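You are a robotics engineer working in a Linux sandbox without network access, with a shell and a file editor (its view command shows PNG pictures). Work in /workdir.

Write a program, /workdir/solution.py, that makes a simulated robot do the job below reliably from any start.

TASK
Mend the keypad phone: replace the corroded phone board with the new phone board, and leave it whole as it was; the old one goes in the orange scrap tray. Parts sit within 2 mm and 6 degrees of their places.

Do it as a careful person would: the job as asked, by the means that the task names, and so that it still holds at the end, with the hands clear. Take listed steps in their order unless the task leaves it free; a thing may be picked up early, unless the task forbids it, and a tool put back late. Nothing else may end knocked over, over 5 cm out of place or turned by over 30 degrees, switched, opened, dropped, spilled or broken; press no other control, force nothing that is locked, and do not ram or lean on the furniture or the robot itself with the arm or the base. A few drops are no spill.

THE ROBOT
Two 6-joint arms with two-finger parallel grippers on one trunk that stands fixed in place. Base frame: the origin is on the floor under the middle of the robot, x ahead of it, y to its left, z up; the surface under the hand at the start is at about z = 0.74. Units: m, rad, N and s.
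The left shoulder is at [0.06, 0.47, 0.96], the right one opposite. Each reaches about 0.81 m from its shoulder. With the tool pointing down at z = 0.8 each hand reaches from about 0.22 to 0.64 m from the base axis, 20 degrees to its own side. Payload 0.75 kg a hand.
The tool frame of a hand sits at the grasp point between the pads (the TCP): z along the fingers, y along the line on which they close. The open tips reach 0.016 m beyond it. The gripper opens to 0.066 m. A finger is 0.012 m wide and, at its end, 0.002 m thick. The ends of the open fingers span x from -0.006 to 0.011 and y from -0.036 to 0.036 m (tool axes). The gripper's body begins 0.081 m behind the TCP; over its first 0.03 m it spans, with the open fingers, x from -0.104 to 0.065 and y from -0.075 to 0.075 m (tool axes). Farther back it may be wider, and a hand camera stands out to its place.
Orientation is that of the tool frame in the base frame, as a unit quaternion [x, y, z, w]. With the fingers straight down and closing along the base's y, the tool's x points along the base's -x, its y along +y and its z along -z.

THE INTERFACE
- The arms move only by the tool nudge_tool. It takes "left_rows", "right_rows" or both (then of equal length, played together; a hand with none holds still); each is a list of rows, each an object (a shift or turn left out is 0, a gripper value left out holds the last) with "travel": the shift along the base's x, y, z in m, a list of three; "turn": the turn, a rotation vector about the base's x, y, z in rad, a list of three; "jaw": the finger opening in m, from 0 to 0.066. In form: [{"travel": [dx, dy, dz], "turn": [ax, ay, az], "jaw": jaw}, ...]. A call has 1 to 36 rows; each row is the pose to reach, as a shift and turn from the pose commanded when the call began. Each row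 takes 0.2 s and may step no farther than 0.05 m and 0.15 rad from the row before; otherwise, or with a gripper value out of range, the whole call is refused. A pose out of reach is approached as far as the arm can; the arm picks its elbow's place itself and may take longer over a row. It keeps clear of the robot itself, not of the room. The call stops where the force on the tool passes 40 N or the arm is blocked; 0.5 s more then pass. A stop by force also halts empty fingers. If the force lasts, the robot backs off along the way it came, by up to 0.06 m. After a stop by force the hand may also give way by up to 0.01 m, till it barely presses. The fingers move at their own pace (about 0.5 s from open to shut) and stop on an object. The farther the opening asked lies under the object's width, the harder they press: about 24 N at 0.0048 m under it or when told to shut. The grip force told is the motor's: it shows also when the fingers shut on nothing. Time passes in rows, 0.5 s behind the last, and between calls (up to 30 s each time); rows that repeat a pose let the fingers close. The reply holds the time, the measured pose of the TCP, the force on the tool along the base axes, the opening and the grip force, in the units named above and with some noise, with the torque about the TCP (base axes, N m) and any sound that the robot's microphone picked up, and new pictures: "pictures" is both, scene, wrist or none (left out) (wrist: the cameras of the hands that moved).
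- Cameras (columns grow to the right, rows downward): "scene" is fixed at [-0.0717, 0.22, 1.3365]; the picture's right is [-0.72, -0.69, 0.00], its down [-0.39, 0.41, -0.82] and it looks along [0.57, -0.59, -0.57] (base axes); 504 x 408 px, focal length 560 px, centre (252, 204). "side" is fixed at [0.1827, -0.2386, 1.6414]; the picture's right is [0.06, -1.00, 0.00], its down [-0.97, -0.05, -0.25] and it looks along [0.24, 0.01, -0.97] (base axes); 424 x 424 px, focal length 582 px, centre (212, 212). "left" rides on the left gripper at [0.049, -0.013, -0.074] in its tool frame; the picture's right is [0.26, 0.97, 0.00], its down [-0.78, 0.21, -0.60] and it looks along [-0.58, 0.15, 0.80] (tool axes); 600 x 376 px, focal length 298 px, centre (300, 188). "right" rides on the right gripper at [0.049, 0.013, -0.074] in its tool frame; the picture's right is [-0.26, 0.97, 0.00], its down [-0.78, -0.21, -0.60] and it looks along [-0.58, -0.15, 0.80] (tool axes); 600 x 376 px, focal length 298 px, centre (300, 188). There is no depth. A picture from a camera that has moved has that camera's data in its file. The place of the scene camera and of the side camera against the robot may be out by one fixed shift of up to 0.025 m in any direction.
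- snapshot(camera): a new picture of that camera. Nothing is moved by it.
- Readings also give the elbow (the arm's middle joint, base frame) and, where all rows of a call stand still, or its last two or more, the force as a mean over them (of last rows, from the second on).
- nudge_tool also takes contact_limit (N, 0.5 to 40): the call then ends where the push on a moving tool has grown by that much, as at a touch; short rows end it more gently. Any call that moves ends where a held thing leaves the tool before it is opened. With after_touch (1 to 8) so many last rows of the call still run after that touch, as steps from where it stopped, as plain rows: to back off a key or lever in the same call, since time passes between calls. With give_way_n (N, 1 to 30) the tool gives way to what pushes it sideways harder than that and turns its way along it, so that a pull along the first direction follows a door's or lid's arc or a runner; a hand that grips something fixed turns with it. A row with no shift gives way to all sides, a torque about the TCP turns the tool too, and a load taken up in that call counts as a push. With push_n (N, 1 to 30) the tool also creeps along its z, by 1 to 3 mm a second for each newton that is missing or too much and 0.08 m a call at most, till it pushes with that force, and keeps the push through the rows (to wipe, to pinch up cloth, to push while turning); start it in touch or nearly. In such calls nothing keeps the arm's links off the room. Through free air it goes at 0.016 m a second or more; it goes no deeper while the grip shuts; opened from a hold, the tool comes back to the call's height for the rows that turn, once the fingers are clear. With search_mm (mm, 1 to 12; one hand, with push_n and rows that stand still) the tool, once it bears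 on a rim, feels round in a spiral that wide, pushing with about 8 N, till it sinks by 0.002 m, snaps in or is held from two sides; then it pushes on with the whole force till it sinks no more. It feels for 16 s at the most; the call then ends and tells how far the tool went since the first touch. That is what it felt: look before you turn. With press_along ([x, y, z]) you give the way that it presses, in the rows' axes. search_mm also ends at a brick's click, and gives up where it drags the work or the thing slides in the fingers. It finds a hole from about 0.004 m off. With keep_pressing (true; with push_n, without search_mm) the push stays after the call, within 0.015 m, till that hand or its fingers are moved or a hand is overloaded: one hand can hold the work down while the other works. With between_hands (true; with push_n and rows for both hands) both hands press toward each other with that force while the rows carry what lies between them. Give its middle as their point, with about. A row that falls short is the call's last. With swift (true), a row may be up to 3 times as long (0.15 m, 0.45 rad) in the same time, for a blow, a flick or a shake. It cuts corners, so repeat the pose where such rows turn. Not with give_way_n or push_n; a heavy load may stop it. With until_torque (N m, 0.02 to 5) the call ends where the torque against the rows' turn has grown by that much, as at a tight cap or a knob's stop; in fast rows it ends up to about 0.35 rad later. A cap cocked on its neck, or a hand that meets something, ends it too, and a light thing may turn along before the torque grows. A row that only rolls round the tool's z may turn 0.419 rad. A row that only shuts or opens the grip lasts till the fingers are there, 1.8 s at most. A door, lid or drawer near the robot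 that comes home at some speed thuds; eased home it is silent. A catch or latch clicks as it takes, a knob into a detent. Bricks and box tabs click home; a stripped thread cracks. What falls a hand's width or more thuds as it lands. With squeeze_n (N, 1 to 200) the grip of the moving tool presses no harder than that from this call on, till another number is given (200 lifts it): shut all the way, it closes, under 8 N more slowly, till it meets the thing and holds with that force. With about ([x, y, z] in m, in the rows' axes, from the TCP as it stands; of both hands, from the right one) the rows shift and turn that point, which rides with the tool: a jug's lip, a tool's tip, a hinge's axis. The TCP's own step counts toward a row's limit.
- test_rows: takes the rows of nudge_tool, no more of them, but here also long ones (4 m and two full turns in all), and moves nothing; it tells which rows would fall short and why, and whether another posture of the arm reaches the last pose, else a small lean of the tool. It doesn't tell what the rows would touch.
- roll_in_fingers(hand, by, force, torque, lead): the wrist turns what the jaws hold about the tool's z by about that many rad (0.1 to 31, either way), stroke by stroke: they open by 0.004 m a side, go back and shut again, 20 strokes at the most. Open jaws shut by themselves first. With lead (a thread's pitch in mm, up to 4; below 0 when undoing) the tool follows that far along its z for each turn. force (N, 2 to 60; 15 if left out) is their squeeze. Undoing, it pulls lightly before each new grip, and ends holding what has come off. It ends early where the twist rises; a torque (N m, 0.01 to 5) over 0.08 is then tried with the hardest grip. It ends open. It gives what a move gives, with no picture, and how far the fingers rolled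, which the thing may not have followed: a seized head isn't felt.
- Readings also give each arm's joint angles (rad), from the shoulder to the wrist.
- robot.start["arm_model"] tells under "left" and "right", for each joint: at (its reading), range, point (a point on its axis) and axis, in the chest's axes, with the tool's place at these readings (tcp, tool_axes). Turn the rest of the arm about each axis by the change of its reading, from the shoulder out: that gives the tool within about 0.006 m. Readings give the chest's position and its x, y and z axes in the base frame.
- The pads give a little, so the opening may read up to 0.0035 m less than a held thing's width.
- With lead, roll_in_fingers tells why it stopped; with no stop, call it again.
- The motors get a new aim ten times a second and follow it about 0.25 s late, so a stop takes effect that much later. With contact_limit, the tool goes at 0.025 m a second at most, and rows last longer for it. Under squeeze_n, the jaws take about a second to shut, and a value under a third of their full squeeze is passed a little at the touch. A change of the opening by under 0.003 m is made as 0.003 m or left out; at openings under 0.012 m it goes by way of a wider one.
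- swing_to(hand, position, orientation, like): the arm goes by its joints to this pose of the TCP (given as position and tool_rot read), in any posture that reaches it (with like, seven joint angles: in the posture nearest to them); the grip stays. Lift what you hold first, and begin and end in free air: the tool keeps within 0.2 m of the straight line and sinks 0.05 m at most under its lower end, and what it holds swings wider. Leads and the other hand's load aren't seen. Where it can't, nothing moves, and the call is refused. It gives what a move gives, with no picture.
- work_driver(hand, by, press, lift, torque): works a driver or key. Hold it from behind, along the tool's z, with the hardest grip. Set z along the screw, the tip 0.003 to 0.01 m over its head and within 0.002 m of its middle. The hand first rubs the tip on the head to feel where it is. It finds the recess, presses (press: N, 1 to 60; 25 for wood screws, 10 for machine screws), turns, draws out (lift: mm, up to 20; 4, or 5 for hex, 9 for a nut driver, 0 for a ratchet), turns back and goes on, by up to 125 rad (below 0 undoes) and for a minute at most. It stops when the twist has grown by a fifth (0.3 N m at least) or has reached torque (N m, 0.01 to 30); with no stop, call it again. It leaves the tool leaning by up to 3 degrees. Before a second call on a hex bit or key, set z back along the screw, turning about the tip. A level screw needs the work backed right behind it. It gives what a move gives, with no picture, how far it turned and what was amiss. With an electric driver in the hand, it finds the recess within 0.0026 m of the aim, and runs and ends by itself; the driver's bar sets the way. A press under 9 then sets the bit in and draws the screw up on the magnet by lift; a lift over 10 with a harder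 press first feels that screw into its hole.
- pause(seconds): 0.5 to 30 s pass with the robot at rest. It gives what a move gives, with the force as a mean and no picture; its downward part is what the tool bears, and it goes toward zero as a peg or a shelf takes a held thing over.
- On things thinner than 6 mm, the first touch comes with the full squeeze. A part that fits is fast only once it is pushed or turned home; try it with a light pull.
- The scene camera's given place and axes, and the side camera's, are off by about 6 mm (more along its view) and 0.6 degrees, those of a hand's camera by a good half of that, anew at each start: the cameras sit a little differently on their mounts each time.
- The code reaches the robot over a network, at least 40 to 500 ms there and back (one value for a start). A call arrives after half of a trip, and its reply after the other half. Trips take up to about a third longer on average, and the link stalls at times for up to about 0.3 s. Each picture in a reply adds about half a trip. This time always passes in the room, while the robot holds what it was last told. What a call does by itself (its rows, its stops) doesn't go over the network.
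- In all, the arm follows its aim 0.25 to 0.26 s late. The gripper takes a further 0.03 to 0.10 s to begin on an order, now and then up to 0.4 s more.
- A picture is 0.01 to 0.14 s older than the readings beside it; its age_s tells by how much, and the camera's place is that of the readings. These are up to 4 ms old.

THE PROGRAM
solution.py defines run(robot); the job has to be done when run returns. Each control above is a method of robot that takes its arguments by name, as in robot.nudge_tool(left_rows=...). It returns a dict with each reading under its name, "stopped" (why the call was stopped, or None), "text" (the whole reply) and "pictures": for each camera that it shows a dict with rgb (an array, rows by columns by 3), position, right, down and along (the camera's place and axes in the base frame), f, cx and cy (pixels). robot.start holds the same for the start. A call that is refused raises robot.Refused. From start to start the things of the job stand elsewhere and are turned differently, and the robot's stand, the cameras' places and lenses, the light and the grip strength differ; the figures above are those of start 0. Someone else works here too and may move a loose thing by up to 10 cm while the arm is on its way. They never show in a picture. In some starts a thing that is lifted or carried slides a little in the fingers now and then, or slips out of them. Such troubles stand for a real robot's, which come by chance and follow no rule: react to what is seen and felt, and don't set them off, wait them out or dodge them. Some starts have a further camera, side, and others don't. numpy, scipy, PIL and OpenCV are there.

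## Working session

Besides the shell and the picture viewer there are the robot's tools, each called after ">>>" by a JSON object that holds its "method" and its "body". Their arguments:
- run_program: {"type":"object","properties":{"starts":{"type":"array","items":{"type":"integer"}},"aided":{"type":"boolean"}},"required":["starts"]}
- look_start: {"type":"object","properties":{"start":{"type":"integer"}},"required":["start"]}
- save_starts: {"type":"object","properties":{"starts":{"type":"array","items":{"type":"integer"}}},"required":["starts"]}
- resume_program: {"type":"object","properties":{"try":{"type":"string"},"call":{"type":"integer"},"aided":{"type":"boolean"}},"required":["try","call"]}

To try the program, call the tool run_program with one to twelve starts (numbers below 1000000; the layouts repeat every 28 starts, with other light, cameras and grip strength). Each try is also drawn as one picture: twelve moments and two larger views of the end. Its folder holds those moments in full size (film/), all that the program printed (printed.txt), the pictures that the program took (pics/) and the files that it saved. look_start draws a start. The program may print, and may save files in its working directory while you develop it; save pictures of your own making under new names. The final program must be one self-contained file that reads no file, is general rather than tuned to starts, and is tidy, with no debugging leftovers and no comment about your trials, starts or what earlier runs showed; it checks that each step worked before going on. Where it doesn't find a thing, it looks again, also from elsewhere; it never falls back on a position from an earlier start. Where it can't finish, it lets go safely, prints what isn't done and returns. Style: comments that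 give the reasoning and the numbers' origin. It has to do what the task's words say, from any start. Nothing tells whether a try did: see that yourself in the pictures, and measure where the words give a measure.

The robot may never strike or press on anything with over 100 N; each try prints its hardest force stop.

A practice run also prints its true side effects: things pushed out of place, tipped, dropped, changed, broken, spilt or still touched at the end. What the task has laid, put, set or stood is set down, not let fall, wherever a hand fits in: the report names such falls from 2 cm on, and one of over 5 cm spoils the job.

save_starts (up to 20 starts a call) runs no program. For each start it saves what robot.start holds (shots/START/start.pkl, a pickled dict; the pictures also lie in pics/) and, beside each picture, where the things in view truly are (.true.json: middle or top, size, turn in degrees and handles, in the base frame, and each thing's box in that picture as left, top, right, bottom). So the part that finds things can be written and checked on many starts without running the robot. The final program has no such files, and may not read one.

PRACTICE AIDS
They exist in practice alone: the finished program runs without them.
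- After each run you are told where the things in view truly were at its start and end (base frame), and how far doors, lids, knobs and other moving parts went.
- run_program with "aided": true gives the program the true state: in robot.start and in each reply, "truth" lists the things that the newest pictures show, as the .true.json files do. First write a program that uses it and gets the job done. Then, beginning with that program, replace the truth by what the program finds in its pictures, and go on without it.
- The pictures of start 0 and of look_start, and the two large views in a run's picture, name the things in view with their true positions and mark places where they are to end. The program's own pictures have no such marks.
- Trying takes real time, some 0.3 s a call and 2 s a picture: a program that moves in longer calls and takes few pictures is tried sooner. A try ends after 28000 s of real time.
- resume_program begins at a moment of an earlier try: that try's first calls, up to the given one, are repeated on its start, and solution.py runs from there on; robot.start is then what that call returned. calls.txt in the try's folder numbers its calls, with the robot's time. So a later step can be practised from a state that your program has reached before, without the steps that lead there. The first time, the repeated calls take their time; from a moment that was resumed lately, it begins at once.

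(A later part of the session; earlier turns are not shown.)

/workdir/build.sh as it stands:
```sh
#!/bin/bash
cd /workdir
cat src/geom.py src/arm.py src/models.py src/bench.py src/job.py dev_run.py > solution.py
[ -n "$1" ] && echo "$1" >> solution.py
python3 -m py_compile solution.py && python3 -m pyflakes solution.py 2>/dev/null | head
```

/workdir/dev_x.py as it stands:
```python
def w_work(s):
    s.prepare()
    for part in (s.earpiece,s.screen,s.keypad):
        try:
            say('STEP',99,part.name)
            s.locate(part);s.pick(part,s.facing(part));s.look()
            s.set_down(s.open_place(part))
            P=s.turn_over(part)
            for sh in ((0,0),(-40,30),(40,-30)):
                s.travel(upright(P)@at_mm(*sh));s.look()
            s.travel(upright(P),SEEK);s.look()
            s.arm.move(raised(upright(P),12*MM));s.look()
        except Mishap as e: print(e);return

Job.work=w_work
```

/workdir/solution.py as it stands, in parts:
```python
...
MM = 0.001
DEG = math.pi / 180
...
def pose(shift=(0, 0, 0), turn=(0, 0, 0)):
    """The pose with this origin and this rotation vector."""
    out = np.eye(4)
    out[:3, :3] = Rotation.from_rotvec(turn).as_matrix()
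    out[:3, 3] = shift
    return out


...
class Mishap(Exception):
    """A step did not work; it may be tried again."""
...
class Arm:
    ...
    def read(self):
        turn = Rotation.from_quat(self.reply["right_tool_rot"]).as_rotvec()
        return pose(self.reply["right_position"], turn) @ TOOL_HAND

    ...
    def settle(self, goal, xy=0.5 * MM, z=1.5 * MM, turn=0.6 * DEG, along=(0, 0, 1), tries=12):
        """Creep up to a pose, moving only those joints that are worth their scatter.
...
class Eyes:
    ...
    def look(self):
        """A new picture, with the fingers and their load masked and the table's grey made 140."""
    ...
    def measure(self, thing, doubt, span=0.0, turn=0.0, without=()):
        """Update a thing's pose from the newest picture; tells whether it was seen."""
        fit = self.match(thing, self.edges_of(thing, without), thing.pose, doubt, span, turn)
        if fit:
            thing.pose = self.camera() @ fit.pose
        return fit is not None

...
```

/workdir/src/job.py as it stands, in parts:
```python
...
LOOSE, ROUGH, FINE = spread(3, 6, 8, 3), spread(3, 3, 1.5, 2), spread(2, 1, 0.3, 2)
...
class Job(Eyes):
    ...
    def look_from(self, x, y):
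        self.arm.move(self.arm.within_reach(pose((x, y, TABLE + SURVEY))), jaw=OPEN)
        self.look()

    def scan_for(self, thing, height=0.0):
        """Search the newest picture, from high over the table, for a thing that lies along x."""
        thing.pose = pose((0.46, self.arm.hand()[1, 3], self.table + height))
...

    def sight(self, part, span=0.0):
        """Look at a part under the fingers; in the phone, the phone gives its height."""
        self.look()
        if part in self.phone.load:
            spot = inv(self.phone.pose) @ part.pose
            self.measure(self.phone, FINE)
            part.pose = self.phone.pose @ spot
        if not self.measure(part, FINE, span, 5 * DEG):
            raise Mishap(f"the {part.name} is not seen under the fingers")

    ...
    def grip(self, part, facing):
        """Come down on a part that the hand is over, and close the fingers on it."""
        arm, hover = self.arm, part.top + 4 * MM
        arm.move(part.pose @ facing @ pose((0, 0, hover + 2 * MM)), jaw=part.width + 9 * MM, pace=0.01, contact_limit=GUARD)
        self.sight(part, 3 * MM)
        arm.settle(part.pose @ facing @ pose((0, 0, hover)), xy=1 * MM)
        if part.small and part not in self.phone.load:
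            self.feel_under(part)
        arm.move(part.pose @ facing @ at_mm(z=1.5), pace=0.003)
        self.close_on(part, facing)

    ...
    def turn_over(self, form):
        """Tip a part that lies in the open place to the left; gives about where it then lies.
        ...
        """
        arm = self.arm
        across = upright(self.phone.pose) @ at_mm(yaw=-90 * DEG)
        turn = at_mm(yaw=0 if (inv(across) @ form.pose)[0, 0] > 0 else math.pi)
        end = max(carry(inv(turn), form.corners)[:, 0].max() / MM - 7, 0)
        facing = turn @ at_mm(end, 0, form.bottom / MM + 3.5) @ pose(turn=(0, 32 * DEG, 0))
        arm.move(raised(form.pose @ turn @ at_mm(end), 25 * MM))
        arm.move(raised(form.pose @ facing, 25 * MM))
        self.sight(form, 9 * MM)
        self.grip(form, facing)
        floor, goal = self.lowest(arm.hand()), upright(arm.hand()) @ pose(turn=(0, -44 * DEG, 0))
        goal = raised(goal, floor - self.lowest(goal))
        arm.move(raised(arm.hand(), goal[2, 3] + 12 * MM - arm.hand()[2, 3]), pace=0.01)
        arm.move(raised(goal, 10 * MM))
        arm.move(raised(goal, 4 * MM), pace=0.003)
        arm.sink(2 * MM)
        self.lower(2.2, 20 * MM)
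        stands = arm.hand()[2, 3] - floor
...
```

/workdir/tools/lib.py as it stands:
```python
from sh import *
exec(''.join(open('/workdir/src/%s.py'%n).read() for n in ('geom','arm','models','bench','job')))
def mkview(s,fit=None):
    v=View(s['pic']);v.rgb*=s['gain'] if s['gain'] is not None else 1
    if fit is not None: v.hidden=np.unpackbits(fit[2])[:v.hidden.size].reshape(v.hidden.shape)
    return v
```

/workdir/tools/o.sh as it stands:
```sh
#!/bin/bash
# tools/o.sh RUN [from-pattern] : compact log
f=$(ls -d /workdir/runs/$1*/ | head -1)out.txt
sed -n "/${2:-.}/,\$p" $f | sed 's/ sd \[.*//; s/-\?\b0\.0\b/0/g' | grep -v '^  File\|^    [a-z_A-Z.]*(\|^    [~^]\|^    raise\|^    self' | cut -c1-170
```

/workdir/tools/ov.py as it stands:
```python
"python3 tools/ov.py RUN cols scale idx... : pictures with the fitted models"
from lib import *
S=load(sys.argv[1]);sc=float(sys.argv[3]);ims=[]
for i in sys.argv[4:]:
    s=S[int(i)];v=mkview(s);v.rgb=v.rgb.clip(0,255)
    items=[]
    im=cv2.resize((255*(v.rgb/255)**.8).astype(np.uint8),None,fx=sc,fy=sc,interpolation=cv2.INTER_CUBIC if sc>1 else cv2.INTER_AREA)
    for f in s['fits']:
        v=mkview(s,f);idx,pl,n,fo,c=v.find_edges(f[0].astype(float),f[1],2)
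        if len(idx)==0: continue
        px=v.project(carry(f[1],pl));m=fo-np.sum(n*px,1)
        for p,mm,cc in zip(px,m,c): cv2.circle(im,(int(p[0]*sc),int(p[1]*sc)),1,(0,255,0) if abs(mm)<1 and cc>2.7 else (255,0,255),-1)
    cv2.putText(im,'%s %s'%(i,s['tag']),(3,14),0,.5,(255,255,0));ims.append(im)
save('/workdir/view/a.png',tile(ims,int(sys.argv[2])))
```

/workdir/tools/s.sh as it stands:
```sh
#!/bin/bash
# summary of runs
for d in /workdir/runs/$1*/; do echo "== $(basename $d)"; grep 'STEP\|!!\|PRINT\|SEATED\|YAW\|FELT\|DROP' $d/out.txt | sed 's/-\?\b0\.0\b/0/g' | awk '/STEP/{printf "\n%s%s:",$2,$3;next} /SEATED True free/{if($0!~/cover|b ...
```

```bash
cd /workdir && ls runs/025_start0 runs/024_start11; tools/s.sh 025 | cut -c1-420; tools/s.sh 024_start1[124] | cut -c1-420
```

```text
runs/024_start11:
calls.txt
cp0.pkl
cp1.pkl
cp10.pkl
cp11.pkl
cp2.pkl
cp3.pkl
cp4.pkl
cp5.pkl
cp6.pkl
cp7.pkl
cp8.pkl
cp9.pkl
film
film.png
log.pkl
out.txt
pics
printed.txt
shots.pkl
solution.py

runs/025_start0:
calls.txt
cp0.pkl
cp1.pkl
cp2.pkl
cp3.pkl
cp4.pkl
film
film.png
log.pkl
out.txt
pics
printed.txt
shots.pkl
solution.py
== 025_start0
 <YAW -1.92>
0front: <!! 31 pop None>
1keypad: <DROP keypad 0.028126950447309937> <!! 75 None dropped for practice> <PRINT c75 a move was stopped: dropped for practice>
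2earpiece:
3screen: <DROP screen 0.032317832903535876> <!! 205 None dropped for practice> <PRINT c205 a move was stopped: dropped for practice> <PRINT c235 the screen is not seen under the fingers> <PRINT c271 calls 271 pics 42 238s>
== 025_start13
 <YAW -1.43>
0front: <!! 21 pop None>
1keypad: <DROP keypad 0.03340917602390081> <!! 67 None dropped for practice> <PRINT c67 a move was stopped: dropped for practice>
2earpiece:
3screen: <DROP screen 0.031562582410326265> <!! 165 None dropped for practice> <PRINT c165 a move was stopped: dropped for practice> <PRINT c179 the screen is not seen under the fingers> <PRINT c214 calls 214 pics 40 199s>
== 025_start16
 <YAW 4.14>
0front: <!! 38 pop None>
1keypad: <DROP keypad 0.03299019015001306> <!! 77 None dropped for practice> <PRINT c77 a move was stopped: dropped for practice>
2earpiece:
3screen: <DROP screen 0.02658919543548992> <!! 244 None dropped for practice> <PRINT c244 a move was stopped: dropped for practice> <PRINT c311 calls 311 pics 48 249s>
== 025_start2
 <YAW 7.19>
0front: <!! 23 pop None>
1keypad: <DROP keypad 0.016991061475785076> <!! 57 None dropped for practice> <PRINT c57 a move was stopped: dropped for practice>
2earpiece:
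3screen: <DROP screen 0.0063377844907098035> <!! 166 None dropped for practice> <PRINT c166 a move was stopped: dropped for practice> <PRINT c209 calls 209 pics 39 172s>
== 025_start6
 <YAW -1.71>
0front: <!! 51 pop None>
1keypad: <DROP keypad 0.018966894105741157> <!! 108 None dropped for practice> <PRINT c108 a move was stopped: dropped for practice>
2earpiece:
3screen: <DROP screen 0.01585298229823592> <!! 204 None dropped for practice> <PRINT c204 a move was stopped: dropped for practice> <!! 237 None stopped in row 1 (right hand): the force on the tool passe> <PRINT c237 a move was stopped: stopped in row 1 (right hand): the forc> <!! 259 None stopped in row 1 (right hand): the force on the tool passe> <PRINT c259 a move was stopped: stopped in row 1 (right hand): the fo
== 025_start8
 <YAW 3.31>
0front: <!! 31 pop None>
1keypad: <DROP keypad 0.04355749881500693> <!! 69 None dropped for practice> <PRINT c69 a move was stopped: dropped for practice> <PRINT c83 the keypad is not seen under the fingers>
2earpiece:
3screen: <DROP screen 0.04032112611243818> <!! 232 None dropped for practice> <PRINT c232 a move was stopped: dropped for practice> <PRINT c275 the screen is not found> <PRINT c364 the screen is not found> <PRINT c398 the screen lies where the hand cannot take it> <PRINT c401 the screen lies where the hand cannot take it> <PRINT c403 the screen lies where the hand cannot take it> <PRINT c405 the screen lies where the
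== 024_start11
 <YAW 1.75>
0front: <!! 28 pop None>
1keypad:
2earpiece: <PRINT c126 the earpiece is not seen in the fingers>
3screen:
4old:
5new: T 0.88 [-0.2 -0.4 0.2|-0.5 -0.5 0.3]; T free 0.50 [0.6 0.1 0.2|0.1 -0.3 0.3];
6screen: T -0.38 [-0.1 0 -0.5|0.1 0.4 0]; f-0.2
7earpiece: T -0.50 [0 -0.2 -0.5|0.1 -0.4 0]; f-0.0 f-0.0
8keypad: f0.0 f-0.0 <!! 454 None stopped in row 6 (right hand): the held thing left the too> <PRINT c454 a move was stopped: stopped in row 6 (right hand): the held> f0.0 f-0.0 T 1.00 [-0.6 -0.5 0.9|0 0.2 0.1]; f0.1 f1.0 <PRINT c514 not in its seat: earpiece>
9earpiece: f-0.1 f1.1 T -0.52 [-0.6 0.2 -0.6|-0.2 0.7 0]; f-0.1 f1.0 f-0.0
10front: f-0.1 f0.2 f-0.0 T 1.61 [-0.5 -0.1 0.6|-0.3 0.8 -0.2]; T free 1.59 [-0.6 -0.1 0.7|0.1 0.8 -0.3];
11front: <!! 660 snap None> <PRINT c662 calls 662 pics 123 536s>
== 024_start12
 <YAW -1.13>
0front: <!! 45 pop None>
1keypad:
2earpiece:
3screen: <!! 155 None stopped in row 3 (right hand): the held thing left the too> <PRINT c155 a move was stopped: stopped in row 3 (right hand): the held> <PRINT c172 the screen is not seen under the fingers>
4old: <!! 270 None stopped in row 5 (right hand): the held thing left the too> <PRINT c270 a move was stopped: stopped in row 5 (right hand): the held>
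5new: T -0.25 [-0.5 -0.7 -0.5|-0.1 -0.2 0]; T free -0.14 [0.6 -0.4 -0.2|0.2 0 0.2];
6screen: F 1.24 [-0.1 -0.4 0.7|0.2 1.4 -0.2]; T -0.10 [0 -0.2 -0.4|-0.1 0.6 -0.2]; f-0.1
7earpiece: T -0.83 [-0.5 0.1 -1.0|-0.6 0.4 0]; f-0.0 f-0.0
8keypad: f0.3 f-0.0 T 0.76 [-0.4 -0.4 0.6|0.2 -0.1 0.1]; f0.2 f-0.0 f1.0
9front: T 1.09 [-0.2 0.1 0.9|0.1 0.1 -0.1]; T free 1.36 [0.6 -0.1 1.0|-0.2 0.3 -0.6];
10front: <!! 552 snap None> <PRINT c554 calls 554 pics 102 470s>
== 024_start14
 <YAW -4.59>
0front: <!! 22 pop None>
1keypad:
2earpiece: <!! 96 None stopped in row 6 (right hand): the held thing left the tool> <PRINT c96 a move was stopped: stopped in row 6 (right hand): the held > <PRINT c118 the earpiece is not seen under the fingers> <PRINT c144 the earpiece is not seen from near by> <PRINT c151 the earpiece is not seen under the fingers> <PRINT c177 the earpiece is not seen from near by> <PRINT c190 the earpiece is not seen under the fi
```

```bash
cd /workdir && tools/o.sh 027 | tail -40
```

```text
  #1 c124 measure<sight<grip earpiece 48 1.00  d [-0.7 0.8 0|0 0 0.1] hand [0.6 -1.7 8.5|0.1 0.2 -0.2]
    settle 3 calls [0.7 -1.7 1.7|0 0.2 -0.2] -> [0.7 0.2 0.3|-0.1 -0.2 0] b 0.4
    settle 1 calls [-3.4 -2.5 0|0 0 0] -> [-0.4 -0.4 0.5|0 0.1 0] b -0.3
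    sink c129 3.0 [-1.5 -1.0 -3.3|-0.3 0.6 0] b 0.1
    deepen c130 [-0.3 -0.2 -0.6|0 0 0] b 0.8
    deepen c131 [-0.9 -0.5 -1.9|-0.1 0.2 0] b 0.3
    deepen c132 [-0.4 -0.2 -0.4|-0.1 0.1 0] b 0.3
    deepen c133 [-1.0 -0.7 -2.2|-0.1 0.2 0] b 0.5
    deepen c134 [-0.3 -0.3 -1.0|-0.1 0.1 0.1] b 1.4
    deepen c135 [0 0 -0.1|0 0 0] b 5.7
    move c136 feel_under<grip<pick [0 0 5.0|0 0 0] err [-0.1 0.7 -0.5|0.2 0 0] b -1.1 w 25.5
  #2 c137 measure<sight<feel_under earpiece 48 1.00  d [0 0 0|0 0 0.1] hand [-0.6 0 2.1|-0.6 1.2 0.1]
  FELT 0.4 earpiece
    move c138 grip<pick [0.6 0 -0.6|0.6 -1.2 -0.1] err [0.2 -0.2 -0.7|-0.1 0 -0.1] b -0.8 w 25.5
    settle 1 calls [0.2 -0.2 0.8|-0.1 0 -0.1] -> [-0.2 -0.4 0.3|0.1 0 -0.2] b -0.2
  #3 c141 measure<sight<close_on earpiece 48 1.00  d [-0.2 0.2 0|0 0 0] hand [-0.7 -0.6 0.2|0 0.1 -0.1]
    jaws c142 [0.5 -0.3 0.1|-0.1 -0.1 -0.2] w 15.4 g 9.3 b 0
    move c143 pick [0 0 4.0|0 0 0] err [-0.8 0.2 -0.9|0.1 0.3 0.1] b -2.3 w 15.4
    move c144 pick [0.8 -0.2 4.9|-0.1 -0.3 -0.1] err [-0.5 -0.4 -1.0|-0.1 0.2 0.1] b -0.9 w 15.4
  #4 c145 check_hold<look earpiece 45 1.00  d [-0.3 -1.0 0|0 0 0] hand [0.1 0 0.3|-0.1 0 -0.3]
    move c146 travel<set_down [0 0 47.4|0 0 0] err [-0.2 -0.4 0.2|-0.2 0.2 -0.1] b -1.9 w 15.4
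    move c147 travel<set_down [0 0 10.0|0 0 0] err [0.3 0.2 0.3|0 0 0] b -1.7 w 15.4
    move c150 travel<set_down [-32.5 -26.1 -12.6|-0.7 -0.4 -11.8] err [0.2 0.3 0.1|-0.9 0.3 0.3] b -0.2 w 15.4
    move c151 set_down [3.7 2.7 -44.9|0.9 -0.3 -0.3] err [-0.8 -0.4 0.2|-0.3 0.2 0.2] b 0 w 15.4
    settle 1 calls [0.9 1.0 5.2|-0.3 0.2 0.2] -> [1.5 1.5 1.5|-0.2 0 0.2] b 1.5
    sink c153 3.0 [-1.5 -1.1 -2.5|-0.3 0.5 0] b 0.5
    deepen c154 [-0.8 -0.3 -1.4|-0.1 0.2 0] b 0.3
    deepen c155 [-0.8 -0.7 -1.4|-0.1 0.2 -0.2] b 1.0
    deepen c156 [-0.4 -0.3 -0.9|-0.1 0.1 0.2] b 1.4
    deepen c157 [-0.2 -0.1 -0.5|-0.1 0.1 -0.1] b 6.0
    jaws c159 [-0.2 0.4 0|0.1 0.1 -0.1] w 25.5 g 0.1 b -0.2
    move c160 let_go<set_down [0 0 10.8|0 0 0] err [-1.8 -1.0 -1.0|-0.2 0.4 0] b -2.3 w 25.5
    move c161 turn_over [1.9 0.6 14.8|0.1 -0.4 0.4] err [-0.2 0.2 0|0.1 -0.2 -0.1] b -1.5 w 25.5
    move c162 turn_over [0.3 -0.2 0.7|31.9 0.9 -0.5] err [0.6 0.9 1.3|1.5 -1.4 -2.2] b 1.6 w 25.5
  #5 c163 measure<sight<turn_over earpiece 19 0.40 BAD d [-5.2 8.3 0|0 0 -0.4] hand [5.7 -8.4 27.0|-51.5 2.8 171.0]
PRINT c163 the earpiece is not seen under the fingers
    move c165 travel<withdraw [0 0 101.4|0 0 0] err [-0.5 0 0.6|0.2 0.1 0.3] b -1.7 w 25.5
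    move c166 travel<withdraw [0.5 0 -0.6|-0.2 -0.1 -0.3] err [-1.2 0.5 0.4|0 0.3 0.3] b -0.5 w 25.5
PRINT c166 Not done: the new board is not in the phone; the earpiece is not in the phone; the keypad 
PRINT c166 calls 166 pics 6 54s
```

```bash
cd /workdir && python3 - <<'E'
p='src/job.py';s=open(p).read()
s=s.replace("""        self.sight(form, 9 * MM)
        self.grip(form, facing)""","""        self.look()
        if not self.measure(form, ROUGH, 22 * MM, 10 * DEG):
            raise Mishap(f"the {form.name} is not seen under the pitched hand")
        self.grip(form, facing)""")
open(p,'w').write(s)
E
./build.sh; cat dev_x.py >> solution.py
```

```text
(no output)
```

>>> {"method": "resume_program", "body": {"try": "024_start13", "call": 119}}

```text
start 13: the program ran to its end; ended at 264 s after 68 calls; force stops 0; side effects: none; picture: runs/028_start13/film.png
truly, at the start (base frame, m): new phone board middle [0.395, -0.15, 0.755], turned -87.0 degrees; small phone screen middle [0.467, -0.245, 0.782], turned -90.0 degrees; black keypad middle [0.418, -0.245, 0.783], turned -90.0 degrees; red front cover middle [0.445, -0.245, 0.78], turned -90.0 degrees; scrap top [0.445, -0.05, 0.744], turned -90.0 degrees; orange scrap tray middle [0.445, -0.05, 0.751], turned -90.0 degrees; woofer middle [0.315, 0.105, 0.756], turned -90.0 degrees; woofer middle [0.405, 0.105, 0.756], turned -90.0 degrees; blue board rest middle [0.394, -0.15, 0.746], turned -87.0 degrees; tweeter middle [0.49, 0.105, 0.752], turned -90.0 degrees; grey front panel middle [0.405, 0.197, 0.748], turned -90.0 degrees; phone holder middle [0.445, -0.245, 0.762], turned -90.0 degrees; grey parts rest middle [0.43, -0.35, 0.746], turned -90.0 degrees; green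 parts rest middle [0.43, -0.425, 0.746], turned -90.0 degrees; brown speaker cabinet middle [0.405, 0.3, 0.771], turned -90.0 degrees; phone leaflet middle [0.626, -0.292, 0.887], turned -90.0 degrees
truly, at the end (base frame, m): new phone board middle [0.395, -0.15, 0.755], turned -87.0 degrees; small phone screen middle [0.467, -0.245, 0.782], turned -90.0 degrees; earpiece middle [0.303, -0.313, 0.742], turned -2.0 degrees; black keypad middle [0.383, -0.35, 0.756], turned -91.0 degrees; red front cover middle [0.415, -0.426, 0.758], turned -90.0 degrees; corroded phone board middle [0.446, -0.245, 0.779], turned -89.0 degrees; scrap top [0.445, -0.05, 0.744], turned -90.0 degrees; grey parts rest middle [0.43, -0.35, 0.746], turned -90.0 degrees; phone holder middle [0.445, -0.245, 0.762], turned -90.0 degrees; green parts rest middle [0.43, -0.425, 0.746], turned -90.0 degrees; blue board rest middle [0.394, -0.15, 0.746], turned -87.0 degrees; woofer middle [0.315, 0.105, 0.756], turned -90.0 degrees; brown speaker cabinet middle [0.405, 0.3, 0.771], turned -90.0 degrees; grey front panel middle [0.405, 0.197, 0.748], turned -90.0 degrees; woofer middle [0.405, 0.105, 0.756], turned -90.0 degrees; phone leaflet middle [0.626, -0.292, 0.887], turned -90.0 degrees
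the earpiece is not seen under the fingers
Not done: the new board is not in the phone; the earpiece is not in the phone; the keypad 
calls 187 pics 8 78s
```

```bash
cd /workdir && tools/o.sh 028 | tail -26; python3 tools/ov.py 028 2 1.2 5 6 7
```

```text
  #4 c159 measure<sight<close_on earpiece 48 1.00  d [-0.2 -0.2 0|0 0 0.1] hand [-0.2 0 -0.1|-0.2 0.4 -0.3]
    jaws c160 [0 0.9 0.1|0.1 0 0.1] w 15.4 g 10.1 b -0.3
    move c161 pick [0 0 4.0|0 0 0] err [-0.4 1.0 -0.8|0.2 0.2 0] b -1.7 w 15.4
    move c162 pick [0.4 -1.0 4.8|-0.2 -0.2 0] err [-1.2 -0.9 -1.2|-0.2 0.3 0.1] b -1.1 w 15.4
  #5 c163 check_hold<look earpiece 42 1.00  d [0.1 1.0 0|0 0 0] hand [-0.3 -0.1 0|-0.1 0.4 -0.1]
    move c164 travel<set_down [0 0 47.8|0 0 0] err [-0.9 0.2 -0.8|-0.1 0.5 -0.1] b -1.3 w 15.4
    move c165 travel<set_down [0 0 10.0|0 0 0] err [0.1 -0.1 -0.4|0 0 0] b -2.0 w 15.4
    move c168 travel<set_down [-30.5 -28.0 -10.7|-1.3 -1.2 -10.3] err [0.1 0.7 0.3|-0.9 0.3 0.3] b -0.3 w 15.4
    move c169 set_down [3.8 2.3 -45.1|0.9 -0.3 -0.3] err [-0.8 -0.9 -0.3|-0.3 0 -0.3] b 0.2 w 15.4
    settle 3 calls [0.9 0.5 4.7|-0.3 0 -0.3] -> [0.1 0 0.5|-0.3 0.1 -0.3] b 0.5
    sink c173 3.0 [-0.4 -0.7 -2.3|-0.2 0.2 0] b 0.5
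    deepen c174 [-0.6 -0.2 -1.2|-0.1 0.1 0] b 0.9
    deepen c175 [-1.2 -0.7 -1.5|-0.2 0.3 0] b 0.8
    deepen c176 [0 -0.1 -0.6|-0.1 0.1 0] b 5.1
    jaws c178 [0.1 0.3 0|0.1 -0.1 0.2] w 25.5 g 0 b 0.3
    move c179 let_go<set_down [0 0 10.8|0 0 0] err [-0.1 1.1 0|0.3 0 -0.2] b -1.0 w 25.5
    move c180 turn_over [-0.2 -1.1 14.2|-0.2 0.2 0] err [-1.0 0 -0.6|0.1 0.1 0.2] b -1.3 w 25.5
    move c181 turn_over [1.0 0.1 1.3|31.9 0.5 -0.7] err [1.1 0.2 1.9|1.4 -1.3 -2.6] b 1.3 w 25.5
  #6 c182 measure<turn_over earpiece 42 0.88  d [-11.1 11.4 0|0 0 0.3] hand [10.9 -12.2 27.6|-51.0 3.2 170.0]
    move c183 grip<turn_over [-12.2 -16.1 -19.1|-1.4 1.3 2.9] err [-0.8 0.7 0.6|0.9 -0.3 0.4] b 1.0 w 25.5
  #7 c184 measure<sight<grip earpiece 25 0.52 BAD d [-1.0 0.6 0|0 0 -5.3] hand [-2.9 -0.1 8.8|49.4 1.9 -167.3]
PRINT c184 the earpiece is not seen under the fingers
    move c186 travel<withdraw [0 0 119.1|0 0 0] err [0.3 -0.9 -0.1|-0.3 -0.2 -0.3] b -1.5 w 25.5
    move c187 travel<withdraw [-0.3 0.9 0.1|0.3 0.2 0.3] err [-0.1 0.5 0.5|0.1 -0.3 0] b 0.3 w 25.5
PRINT c187 Not done: the new board is not in the phone; the earpiece is not in the phone; the keypad 
PRINT c187 calls 187 pics 8 78s
```

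View /workdir/view/a.png

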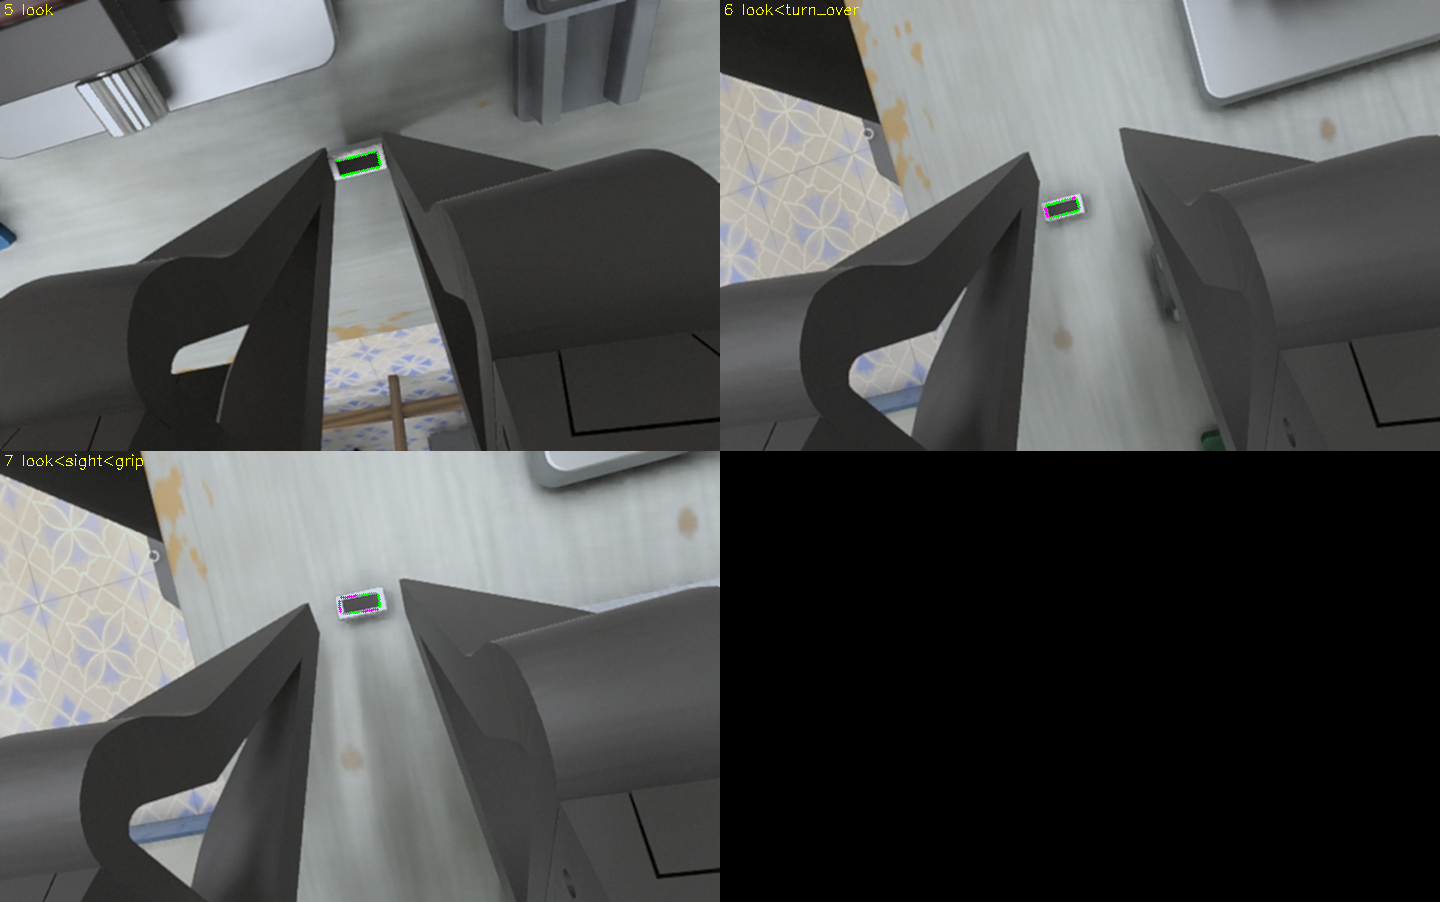

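```bash
cd /workdir && python3 - <<'E'
p='src/job.py';s=open(p).read()
s=s.replace("if not self.measure(form, ROUGH, 22 * MM, 10 * DEG):","if not self.measure(form, LOOSE, 22 * MM, 10 * DEG):")
s=s.replace("""    def sight(self, part, span=0.0):
        \"\"\"Look at a part under the fingers; in the phone, the phone gives its height.\"\"\"""","""    def sight(self, part, span=0.0, doubt=FINE):
        \"\"\"Look at a part under the fingers; in the phone, the phone gives its height.\"\"\"""")
s=s.replace("""        if not self.measure(part, FINE, span, 5 * DEG):
            raise Mishap(f"the {part.name} is not seen under the fingers")""","""        if not self.measure(part, doubt, span, 5 * DEG):
            raise Mishap(f"the {part.name} is not seen under the fingers")""")
s=s.replace("""        self.sight(part, 3 * MM)
        arm.settle(part.pose @ facing @ pose((0, 0, hover)), xy=1 * MM)""","""        self.sight(part, 3 * MM, LOOSE if self.stray else FINE)
        arm.settle(part.pose @ facing @ pose((0, 0, hover)), xy=1 * MM)""")
s=s.replace("""        self.look()
        if not self.measure(form, LOOSE, 22 * MM, 10 * DEG):
            raise Mishap(f"the {form.name} is not seen under the pitched hand")
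""","""        self.sight(form, 22 * MM, LOOSE)
""")
open(p,'w').write(s)
p='dev_x.py';s=open(p).read()
s=s.replace("            P=s.turn_over(part)","            s.stray=part;P=s.turn_over(part);s.stray=None")
open(p,'w').write(s)
E
./build.sh; cat dev_x.py >> solution.py
```

```text
(no output)
```

>>> {"method": "resume_program", "body": {"try": "024_start13", "call": 119}}

```text
start 13: the program ran to its end; ended at 405 s after 154 calls; force stops 0; side effects: none; picture: runs/029_start13/film.png
truly, at the start (base frame, m): new phone board middle [0.395, -0.15, 0.755], turned -87.0 degrees; small phone screen middle [0.467, -0.245, 0.782], turned -90.0 degrees; black keypad middle [0.418, -0.245, 0.783], turned -90.0 degrees; red front cover middle [0.445, -0.245, 0.78], turned -90.0 degrees; scrap top [0.445, -0.05, 0.744], turned -90.0 degrees; orange scrap tray middle [0.445, -0.05, 0.751], turned -90.0 degrees; woofer middle [0.315, 0.105, 0.756], turned -90.0 degrees; woofer middle [0.405, 0.105, 0.756], turned -90.0 degrees; blue board rest middle [0.394, -0.15, 0.746], turned -87.0 degrees; tweeter middle [0.49, 0.105, 0.752], turned -90.0 degrees; grey front panel middle [0.405, 0.197, 0.748], turned -90.0 degrees; phone holder middle [0.445, -0.245, 0.762], turned -90.0 degrees; grey parts rest middle [0.43, -0.35, 0.746], turned -90.0 degrees; green parts rest middle [0.43, -0.425, 0.746], turned -90.0 degrees; brown speaker cabinet middle [0.405, 0.3, 0.771], turned -90.0 degrees; phone leaflet middle [0.626, -0.292, 0.887], turned -90.0 degrees
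truly, at the end (base frame, m): new phone board middle [0.395, -0.15, 0.755], turned -87.0 degrees; small phone screen middle [0.457, -0.351, 0.754], turned -91.0 degrees; earpiece middle [0.285, -0.322, 0.744], turned -3.0 degrees; black keypad middle [0.383, -0.35, 0.756], turned -91.0 degrees; red front cover middle [0.415, -0.426, 0.758], turned -90.0 degrees; corroded phone board middle [0.446, -0.245, 0.779], turned -89.0 degrees; scrap top [0.445, -0.05, 0.744], turned -90.0 degrees; grey parts rest middle [0.43, -0.35, 0.746], turned -90.0 degrees; green parts rest middle [0.43, -0.425, 0.746], turned -90.0 degrees; phone holder middle [0.445, -0.245, 0.762], turned -90.0 degrees; phone leaflet middle [0.626, -0.292, 0.887], turned -90.0 degrees; blue board rest middle [0.394, -0.15, 0.746], turned -87.0 degrees; woofer middle [0.315, 0.105, 0.756], turned -90.0 degrees; brown speaker cabinet middle [0.405, 0.3, 0.771], turned -90.0 degrees; grey front panel middle [0.405, 0.197, 0.748], turned -90.0 degrees; woofer middle [0.405, 0.105, 0.756], turned -90.0 degrees
the hand bears on something
Not done: the new board is not in the phone; the earpiece is not in the phone; the keypad 
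calls 273 pics 20 163s
```

```bash
cd /workdir && tools/o.sh 029 "turn_over" | head -120; python3 tools/ov.py 029 3 0.8 8 9 10 11 12 13 14 15 18 19
```

```text
    move c164 turn_over [1.9 -1.5 14.9|0.1 -0.8 -0.1] err [-0.5 0.7 -0.7|0.1 0.2 0.3] b -0.4 w 25.5
    move c165 turn_over [0.5 -0.7 1.4|31.9 0.4 -1.1] err [0.7 0.9 1.8|1.5 -1.1 -2.3] b 1.2 w 25.5
  #5 c166 measure<sight<turn_over earpiece 48 1.00  d [-10.4 13.0 -9.2|0 0 -0.3] hand [11.1 -13.1 36.7|-51.5 2.5 170.8]
    move c167 grip<turn_over [-13.5 -16.2 -28.1|-1.5 1.1 2.0] err [-0.3 0.4 0.6|0.3 -0.1 0.2] b 1.0 w 25.5
  #6 c168 measure<sight<grip earpiece 48 1.00  d [0.5 0.6 -0.7|0 0 0.1] hand [-4.8 -0.2 9.5|-0.1 -32.3 0.1]
    settle 3 calls [0.3 -1.1 3.0|0.3 -0.1 0.1] -> [0 0.3 0|0.2 0 -0.2] b 0.6
    settle 3 calls [-5.8 -1.2 0|0 0 0] -> [-0.1 0.6 0.5|0.1 -0.3 -0.3] b 0.6
    sink c175 3.0 [-1.4 -0.4 -2.1|-0.1 0.9 -0.4] b 4.6
    move c176 feel_under<grip<turn_over [0 0 5.0|0 0 0] err [-0.4 0.3 -0.3|0.3 0.3 0.2] b -1.9 w 25.5
  #7 c177 measure<sight<feel_under earpiece 48 1.00  d [-0.6 -1.9 0|0 0 0] hand [-1.0 -2.1 4.8|-50.2 -0.9 171.8]
  FELT 4.8 earpiece
    move c178 grip<turn_over [-2.2 0.2 -2.8|-0.6 -0.8 0.8] err [1.5 0.5 0.7|0.1 -0.3 0.1] b 1.3 w 25.5
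    settle 12 calls [1.6 -0.3 2.0|0.1 -0.3 0.1] -> [-0.1 0.6 0.1|-0.7 0.1 0.1] b 0.6
  #8 c192 measure<sight<close_on earpiece 48 1.00  d [0.3 -0.3 0|0 0 0] hand [0.3 0.4 0.9|0.1 -31.3 0.1]
    jaws c193 [-0.5 -0.3 -0.1|-0.2 0.1 0.1] w 15.4 g 9.5 b 0.7
    move c194 turn_over [0 0 12.3|0 0 0] err [-0.2 0 -0.5|-0.1 0.3 -0.1] b -0.7 w 15.4
    move c195 turn_over [0.2 0 -1.5|-74.3 -2.1 0.5] err [-2.2 -4.0 0.3|-3.5 5.0 1.7] b -0.2 w 15.4
    move c196 turn_over [2.2 4.0 -6.3|3.5 -5.0 -1.7] err [0.8 1.7 -1.0|-0.2 0.1 -0.2] b 3.1 w 15.4
    sink c197 2.0 [-0.1 0 -0.1|0 0 0] b 5.4
    slide c199 [-0.16  8.  ] [-0.7 1.8 -0.2|-1.0 0.4 -0.2] b 2.9
    jaws c201 [1.2 0.1 0.4|0.1 -0.2 0.1] w 25.5 g 0 b 2.0
    move c202 let_go<turn_over [0 0 10.8|0 0 0] err [-0.1 0.5 -2.7|-0.1 0.2 -0.1] b -0.4 w 25.8
    move c203 turn_over [0 0 20.0|0 0 0] err [-0.2 0.3 -1.6|-0.1 0 -0.1] b -0.8 w 25.8
    move c204 turn_over [0 0 20.0|45.2 -0.5 0.3] err [2.0 2.7 1.1|1.6 -0.7 -3.9] b -0.5 w 25.8
    move c205 travel [0 0 21.6|0 0 0] err [-0.4 1.2 0|0.7 0 0.1] b -1.6 w 25.8
    move c206 travel [0.3 2.3 0|-2.2 0.8 -0.1] err [0.8 0.3 0.9|0.1 -0.1 0.2] b -0.4 w 25.8
    move c208 travel [31.7 37.7 -0.9|-0.1 0.1 -0.2] err [0.3 0.3 0.4|-0.1 0 -0.1] b -0.2 w 25.8
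    move c210 travel [-65.3 -76.2 -0.4|0.1 0 0.1] err [0.2 1.2 0.8|0.3 -0.2 0.4] b -0.2 w 25.8
    move c212 travel [0 0 59.2|0 0 0] err [-0.4 0.2 0.5|0.2 0.2 0.1] b -0.9 w 25.8
    move c213 travel [32.8 36.5 -0.5|-0.5 0 -0.5] err [0.7 0.3 0.6|0 -0.1 0.2] b -0.6 w 25.8
    move c215  [-0.7 -0.3 -121.9|0 0.1 -0.2] err [0.2 -0.6 0.3|-0.2 0.1 0] b 1.0 w 25.8
STEP 99 screen
    move c217 travel<visit<locate [0 0 61.0|0 0 0] err [-1.1 0.2 -0.9|0 0.3 -0.1] b -1.6 w 25.8
    move c218 travel<visit<locate [0 0 10.0|0 0 0] err [0.3 0.7 -0.7|0.1 0 -0.2] b -1.8 w 25.8
    move c221 travel<visit<locate [169.8 63.0 -12.4|-0.9 1.3 -8.7] err [-0.1 -1.1 0.6|0.2 -0.1 -0.4] b -0.6 w 25.8
  #14 c222 measure<spot<visit phone 364 0.85  d [-0.1 0.6 -0.1|0.2 -0.1 -0.1] hand [21.8 -1.4 70.6|0 -0.1 -0.4]
  #14 c222 measure<locate screen 140 0.91  d [0 0 -0.2|0.1 -0.1 0.3] hand [0.1 -1.4 30.2|-0.1 0 -0.7]
    move c223 grip<pick [-0.1 1.4 -20.4|0.1 0 0.7] err [-1.1 -0.4 -0.5|-0.3 0.2 0.1] b 1.1 w 46.8
  #15 c224 measure<sight<grip phone 424 0.78  d [-0.2 0.4 0.4|0 0.1 0.2] hand [20.8 -0.9 49.3|-0.2 0 0.3]
  #15 c224 measure<sight<grip screen 166 0.87  d [0 0 0|0 -0.1 -0.1] hand [-0.9 -0.9 8.9|-0.3 0.2 0]
    settle 0 calls [-0.9 -0.9 1.1|-0.3 0.2 0] -> [-0.9 -0.9 1.1|-0.3 0.2 0] b 1.1
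    move c225 grip<pick [0.9 0.9 -7.4|0.3 -0.2 0] err [0.1 0.1 0.1|0 0.1 -0.1] b 0.8 w 46.8
    settle 12 calls [0.1 0.1 1.6|0 0.1 -0.1] -> [0.1 0.1 0|0.2 -0.1 0] b 0.6
  #16 c239 measure<sight<close_on phone 406 0.76  d [-0.1 0.3 -0.2|0.1 0 0.1] hand [21.7 -0.5 40.9|0.1 -0.2 0.2]
  #16 c239 measure<sight<close_on screen 167 0.87  d [0 0 0.1|0 0 0] hand [-0.1 -0.4 0.5|0 -0.1 -0.1]
    jaws c240 [1.5 0.3 0.3|0.1 -0.3 0] w 37.2 g 14.7 b 1.1
    move c241 pick [0 0 4.0|0 0 0] err [-0.7 -0.4 -2.5|-0.1 0.1 0] b -1.1 w 37.2
    move c242 pick [0.7 0.4 6.5|0.1 -0.1 0] err [-1.3 -1.0 -2.7|-0.3 0.3 0] b -1.7 w 37.2
  #17 c243 check_hold<look screen 123 0.78  d [0.8 -0.1 0.1|0.3 0.4 0] hand [0.6 0 0.7|-0.2 -0.8 0]
  #17 c243 check_hold<look screen 123 0.78  d [0.8 -0.1 0.1|0.6 0.5 -0.1] hand [0.6 0 0.7|-0.5 -0.9 0]
    move c244 travel<set_down [0 0 9.9|0 0 0] err [0.5 0.2 -0.4|0.1 -0.2 0] b -1.3 w 37.2
    move c245 travel<set_down [-61.1 0 10.0|0 0 0] err [-0.7 0.4 -0.8|-0.2 -0.1 0] b -0.1 w 37.2
    move c248 travel<set_down [-99.8 -65.7 -8.5|0.3 0.6 -11.2] err [-0.3 0.5 0.2|-0.6 0.2 0.4] b -0.3 w 37.2
    move c249 set_down [4.3 2.4 -45.0|0.6 -0.2 -0.4] err [-0.6 -0.9 0.3|0 0.3 0] b -0.2 w 37.2
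PRINT c254 the hand bears on something
    move c256 travel<visit<lay_aside [0 0 48.9|0 0 0] err [-1.2 -0.4 -1.8|-0.1 0.2 -0.2] b -1.9 w 37.2
    move c257 travel<visit<lay_aside [0 0 10.0|0 0 0] err [-0.8 -0.9 -1.3|-0.1 -0.1 -0.2] b -1.6 w 37.2
    move c260 travel<visit<lay_aside [144.2 -44.6 -10.2|-0.9 2.1 -17.8] err [-0.2 -1.9 0.8|0.1 0 -0.5] b -0.6 w 37.2
  #18 c261 check_hold<look<visit screen 125 0.80  d [0.1 0 0.7|0.2 2.6 0] hand [0.4 0 0|-0.4 -3.4 0]
  #18 c261 measure<spot<visit grey rest 53 0.85  d [2.4 -2.0 0.4|-0.5 -1.1 -0.3] hand [22.9 0.3 57.2|0.1 0.6 -0.2]
    move c262 travel<set_down<lay_aside [3.1 -0.2 -1.8|-0.5 -3.5 0.2] err [-0.1 0.3 -1.1|-0.3 0.2 -0.5] b -0.8 w 37.2
    move c263 set_down<lay_aside<withdraw [3.5 1.0 -31.9|0.3 -0.2 0.5] err [1.1 -0.4 0.8|0 -0.4 0] b 0.3 w 37.2
    settle 2 calls [2.7 0.1 5.8|0 -0.4 0] -> [-0.4 -0.1 -0.5|-0.2 0.5 0.1] b 0
    sink c266 3.0 [-0.2 0.1 -2.2|0.1 0.1 0] b 1.3
    deepen c267 [0 0 -0.1|-0.1 0 0] b 3.8
    jaws c269 [0.3 0.6 0.1|0.1 -0.1 0] w 47.3 g 0 b -0.2
    move c270 let_go<set_down<lay_aside [0 0 11.8|0 0 0] err [0.5 0.7 -0.8|0.1 -0.1 0] b -1.6 w 47.3
  #19 c271 measure<lay_aside<withdraw screen 180 0.94  d [-0.4 0.1 -0.7|0.5 -0.5 -0.7] hand [1.5 1.4 12.2|-0.5 -3.1 0.2]
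    move c272 travel<withdraw [0 0 103.8|0 0 0] err [1.1 1.1 0.5|0.1 -0.2 -0.1] b -1.1 w 47.3
    move c273 travel<withdraw [-1.1 -1.1 -0.5|-0.1 0.2 0.1] err [0.4 0.2 0.9|0.1 0 -0.1] b -0.5 w 47.3
PRINT c273 Not done: the new board is not in the phone; the earpiece is not in the phone; the keypad 
PRINT c273 calls 273 pics 20 163s
```

View /workdir/view/a.png

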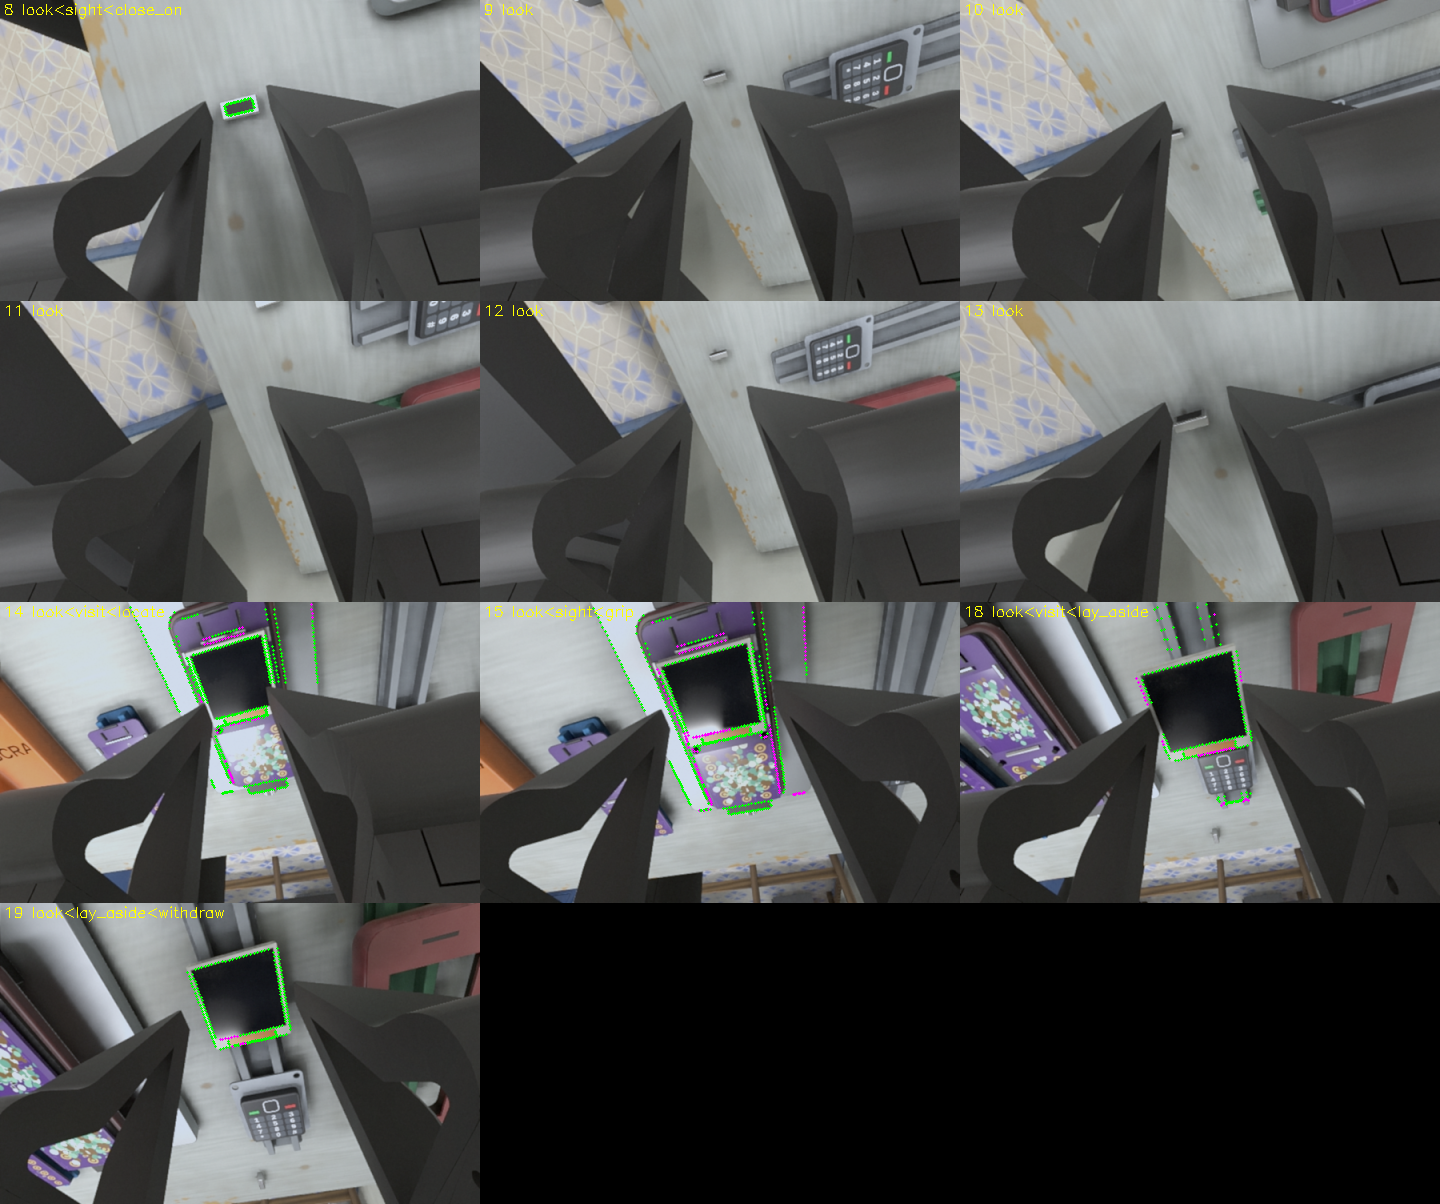

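```bash
cd /workdir/tools && cat zoom.py; cat cr.py; python3 zoom.py 029 285,-322,744 22 5 9 12 13 18 19
```

```text
"python3 tools/zoom.py RUN x,y,z(mm) half scale idx... : crops around a base point"
from lib import *
S=load(sys.argv[1]);P=np.array(eval(sys.argv[2]))*MM;h=int(sys.argv[3]);sc=float(sys.argv[4]);ims=[]
for i in sys.argv[5:]:
    s=S[int(i)];v=mkview(s);c=v.project(carry(inv(s['hand']@s['hand_cam']),P))
    im=cv2.getRectSubPix((255*(v.rgb.clip(0,255)/255)**.8).astype(np.uint8),(2*h,2*h),tuple(map(float,c)))
    im=cv2.resize(im,None,fx=sc,fy=sc,interpolation=cv2.INTER_CUBIC);cv2.putText(im,i,(3,14),0,.5,(255,255,0));ims.append(im)
save('/workdir/view/a.png',tile(ims,3))
"python3 tools/cr.py cols scale RUN:idx:fit ... : crops around one fitted model"
from lib import *
sc=float(sys.argv[2]);ims=[];C={}
for a in sys.argv[3:]:
    run,i,k=a.split(':');S=C.setdefault(run,None) or load(run);C[run]=S;s=S[int(i)];f=s['fits'][int(k)];v=mkview(s,f)
    im=cv2.resize((255*(v.rgb.clip(0,255)/255)**.7).astype(np.uint8),None,fx=sc,fy=sc,interpolation=cv2.INTER_CUBIC)
    idx,pl,n,fo,c=v.find_edges(f[0].astype(float),f[1],2)
    px=v.project(carry(f[1],pl));m=fo-np.sum(n*px,1)
    for p,mm,cc in zip(px,m,c): cv2.circle(im,(int(p[0]*sc),int(p[1]*sc)),1,(0,255,0) if abs(mm)<1 and cc>2.7 else (255,0,255),-1)
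    c=(px.min(0)+px.max(0))/2*sc;h=260
    im=cv2.getRectSubPix(im,(2*h,2*h),tuple(map(float,c)));cv2.putText(im,a,(3,14),0,.5,(255,255,0));ims.append(im)
save('/workdir/view/a.png',tile(ims,int(sys.argv[1])))
```

```bash
cd /workdir/tools && python3 zoom.py 029 283,-322,744 40 5 9 12 13 18 19
```

```text
(no output)
```

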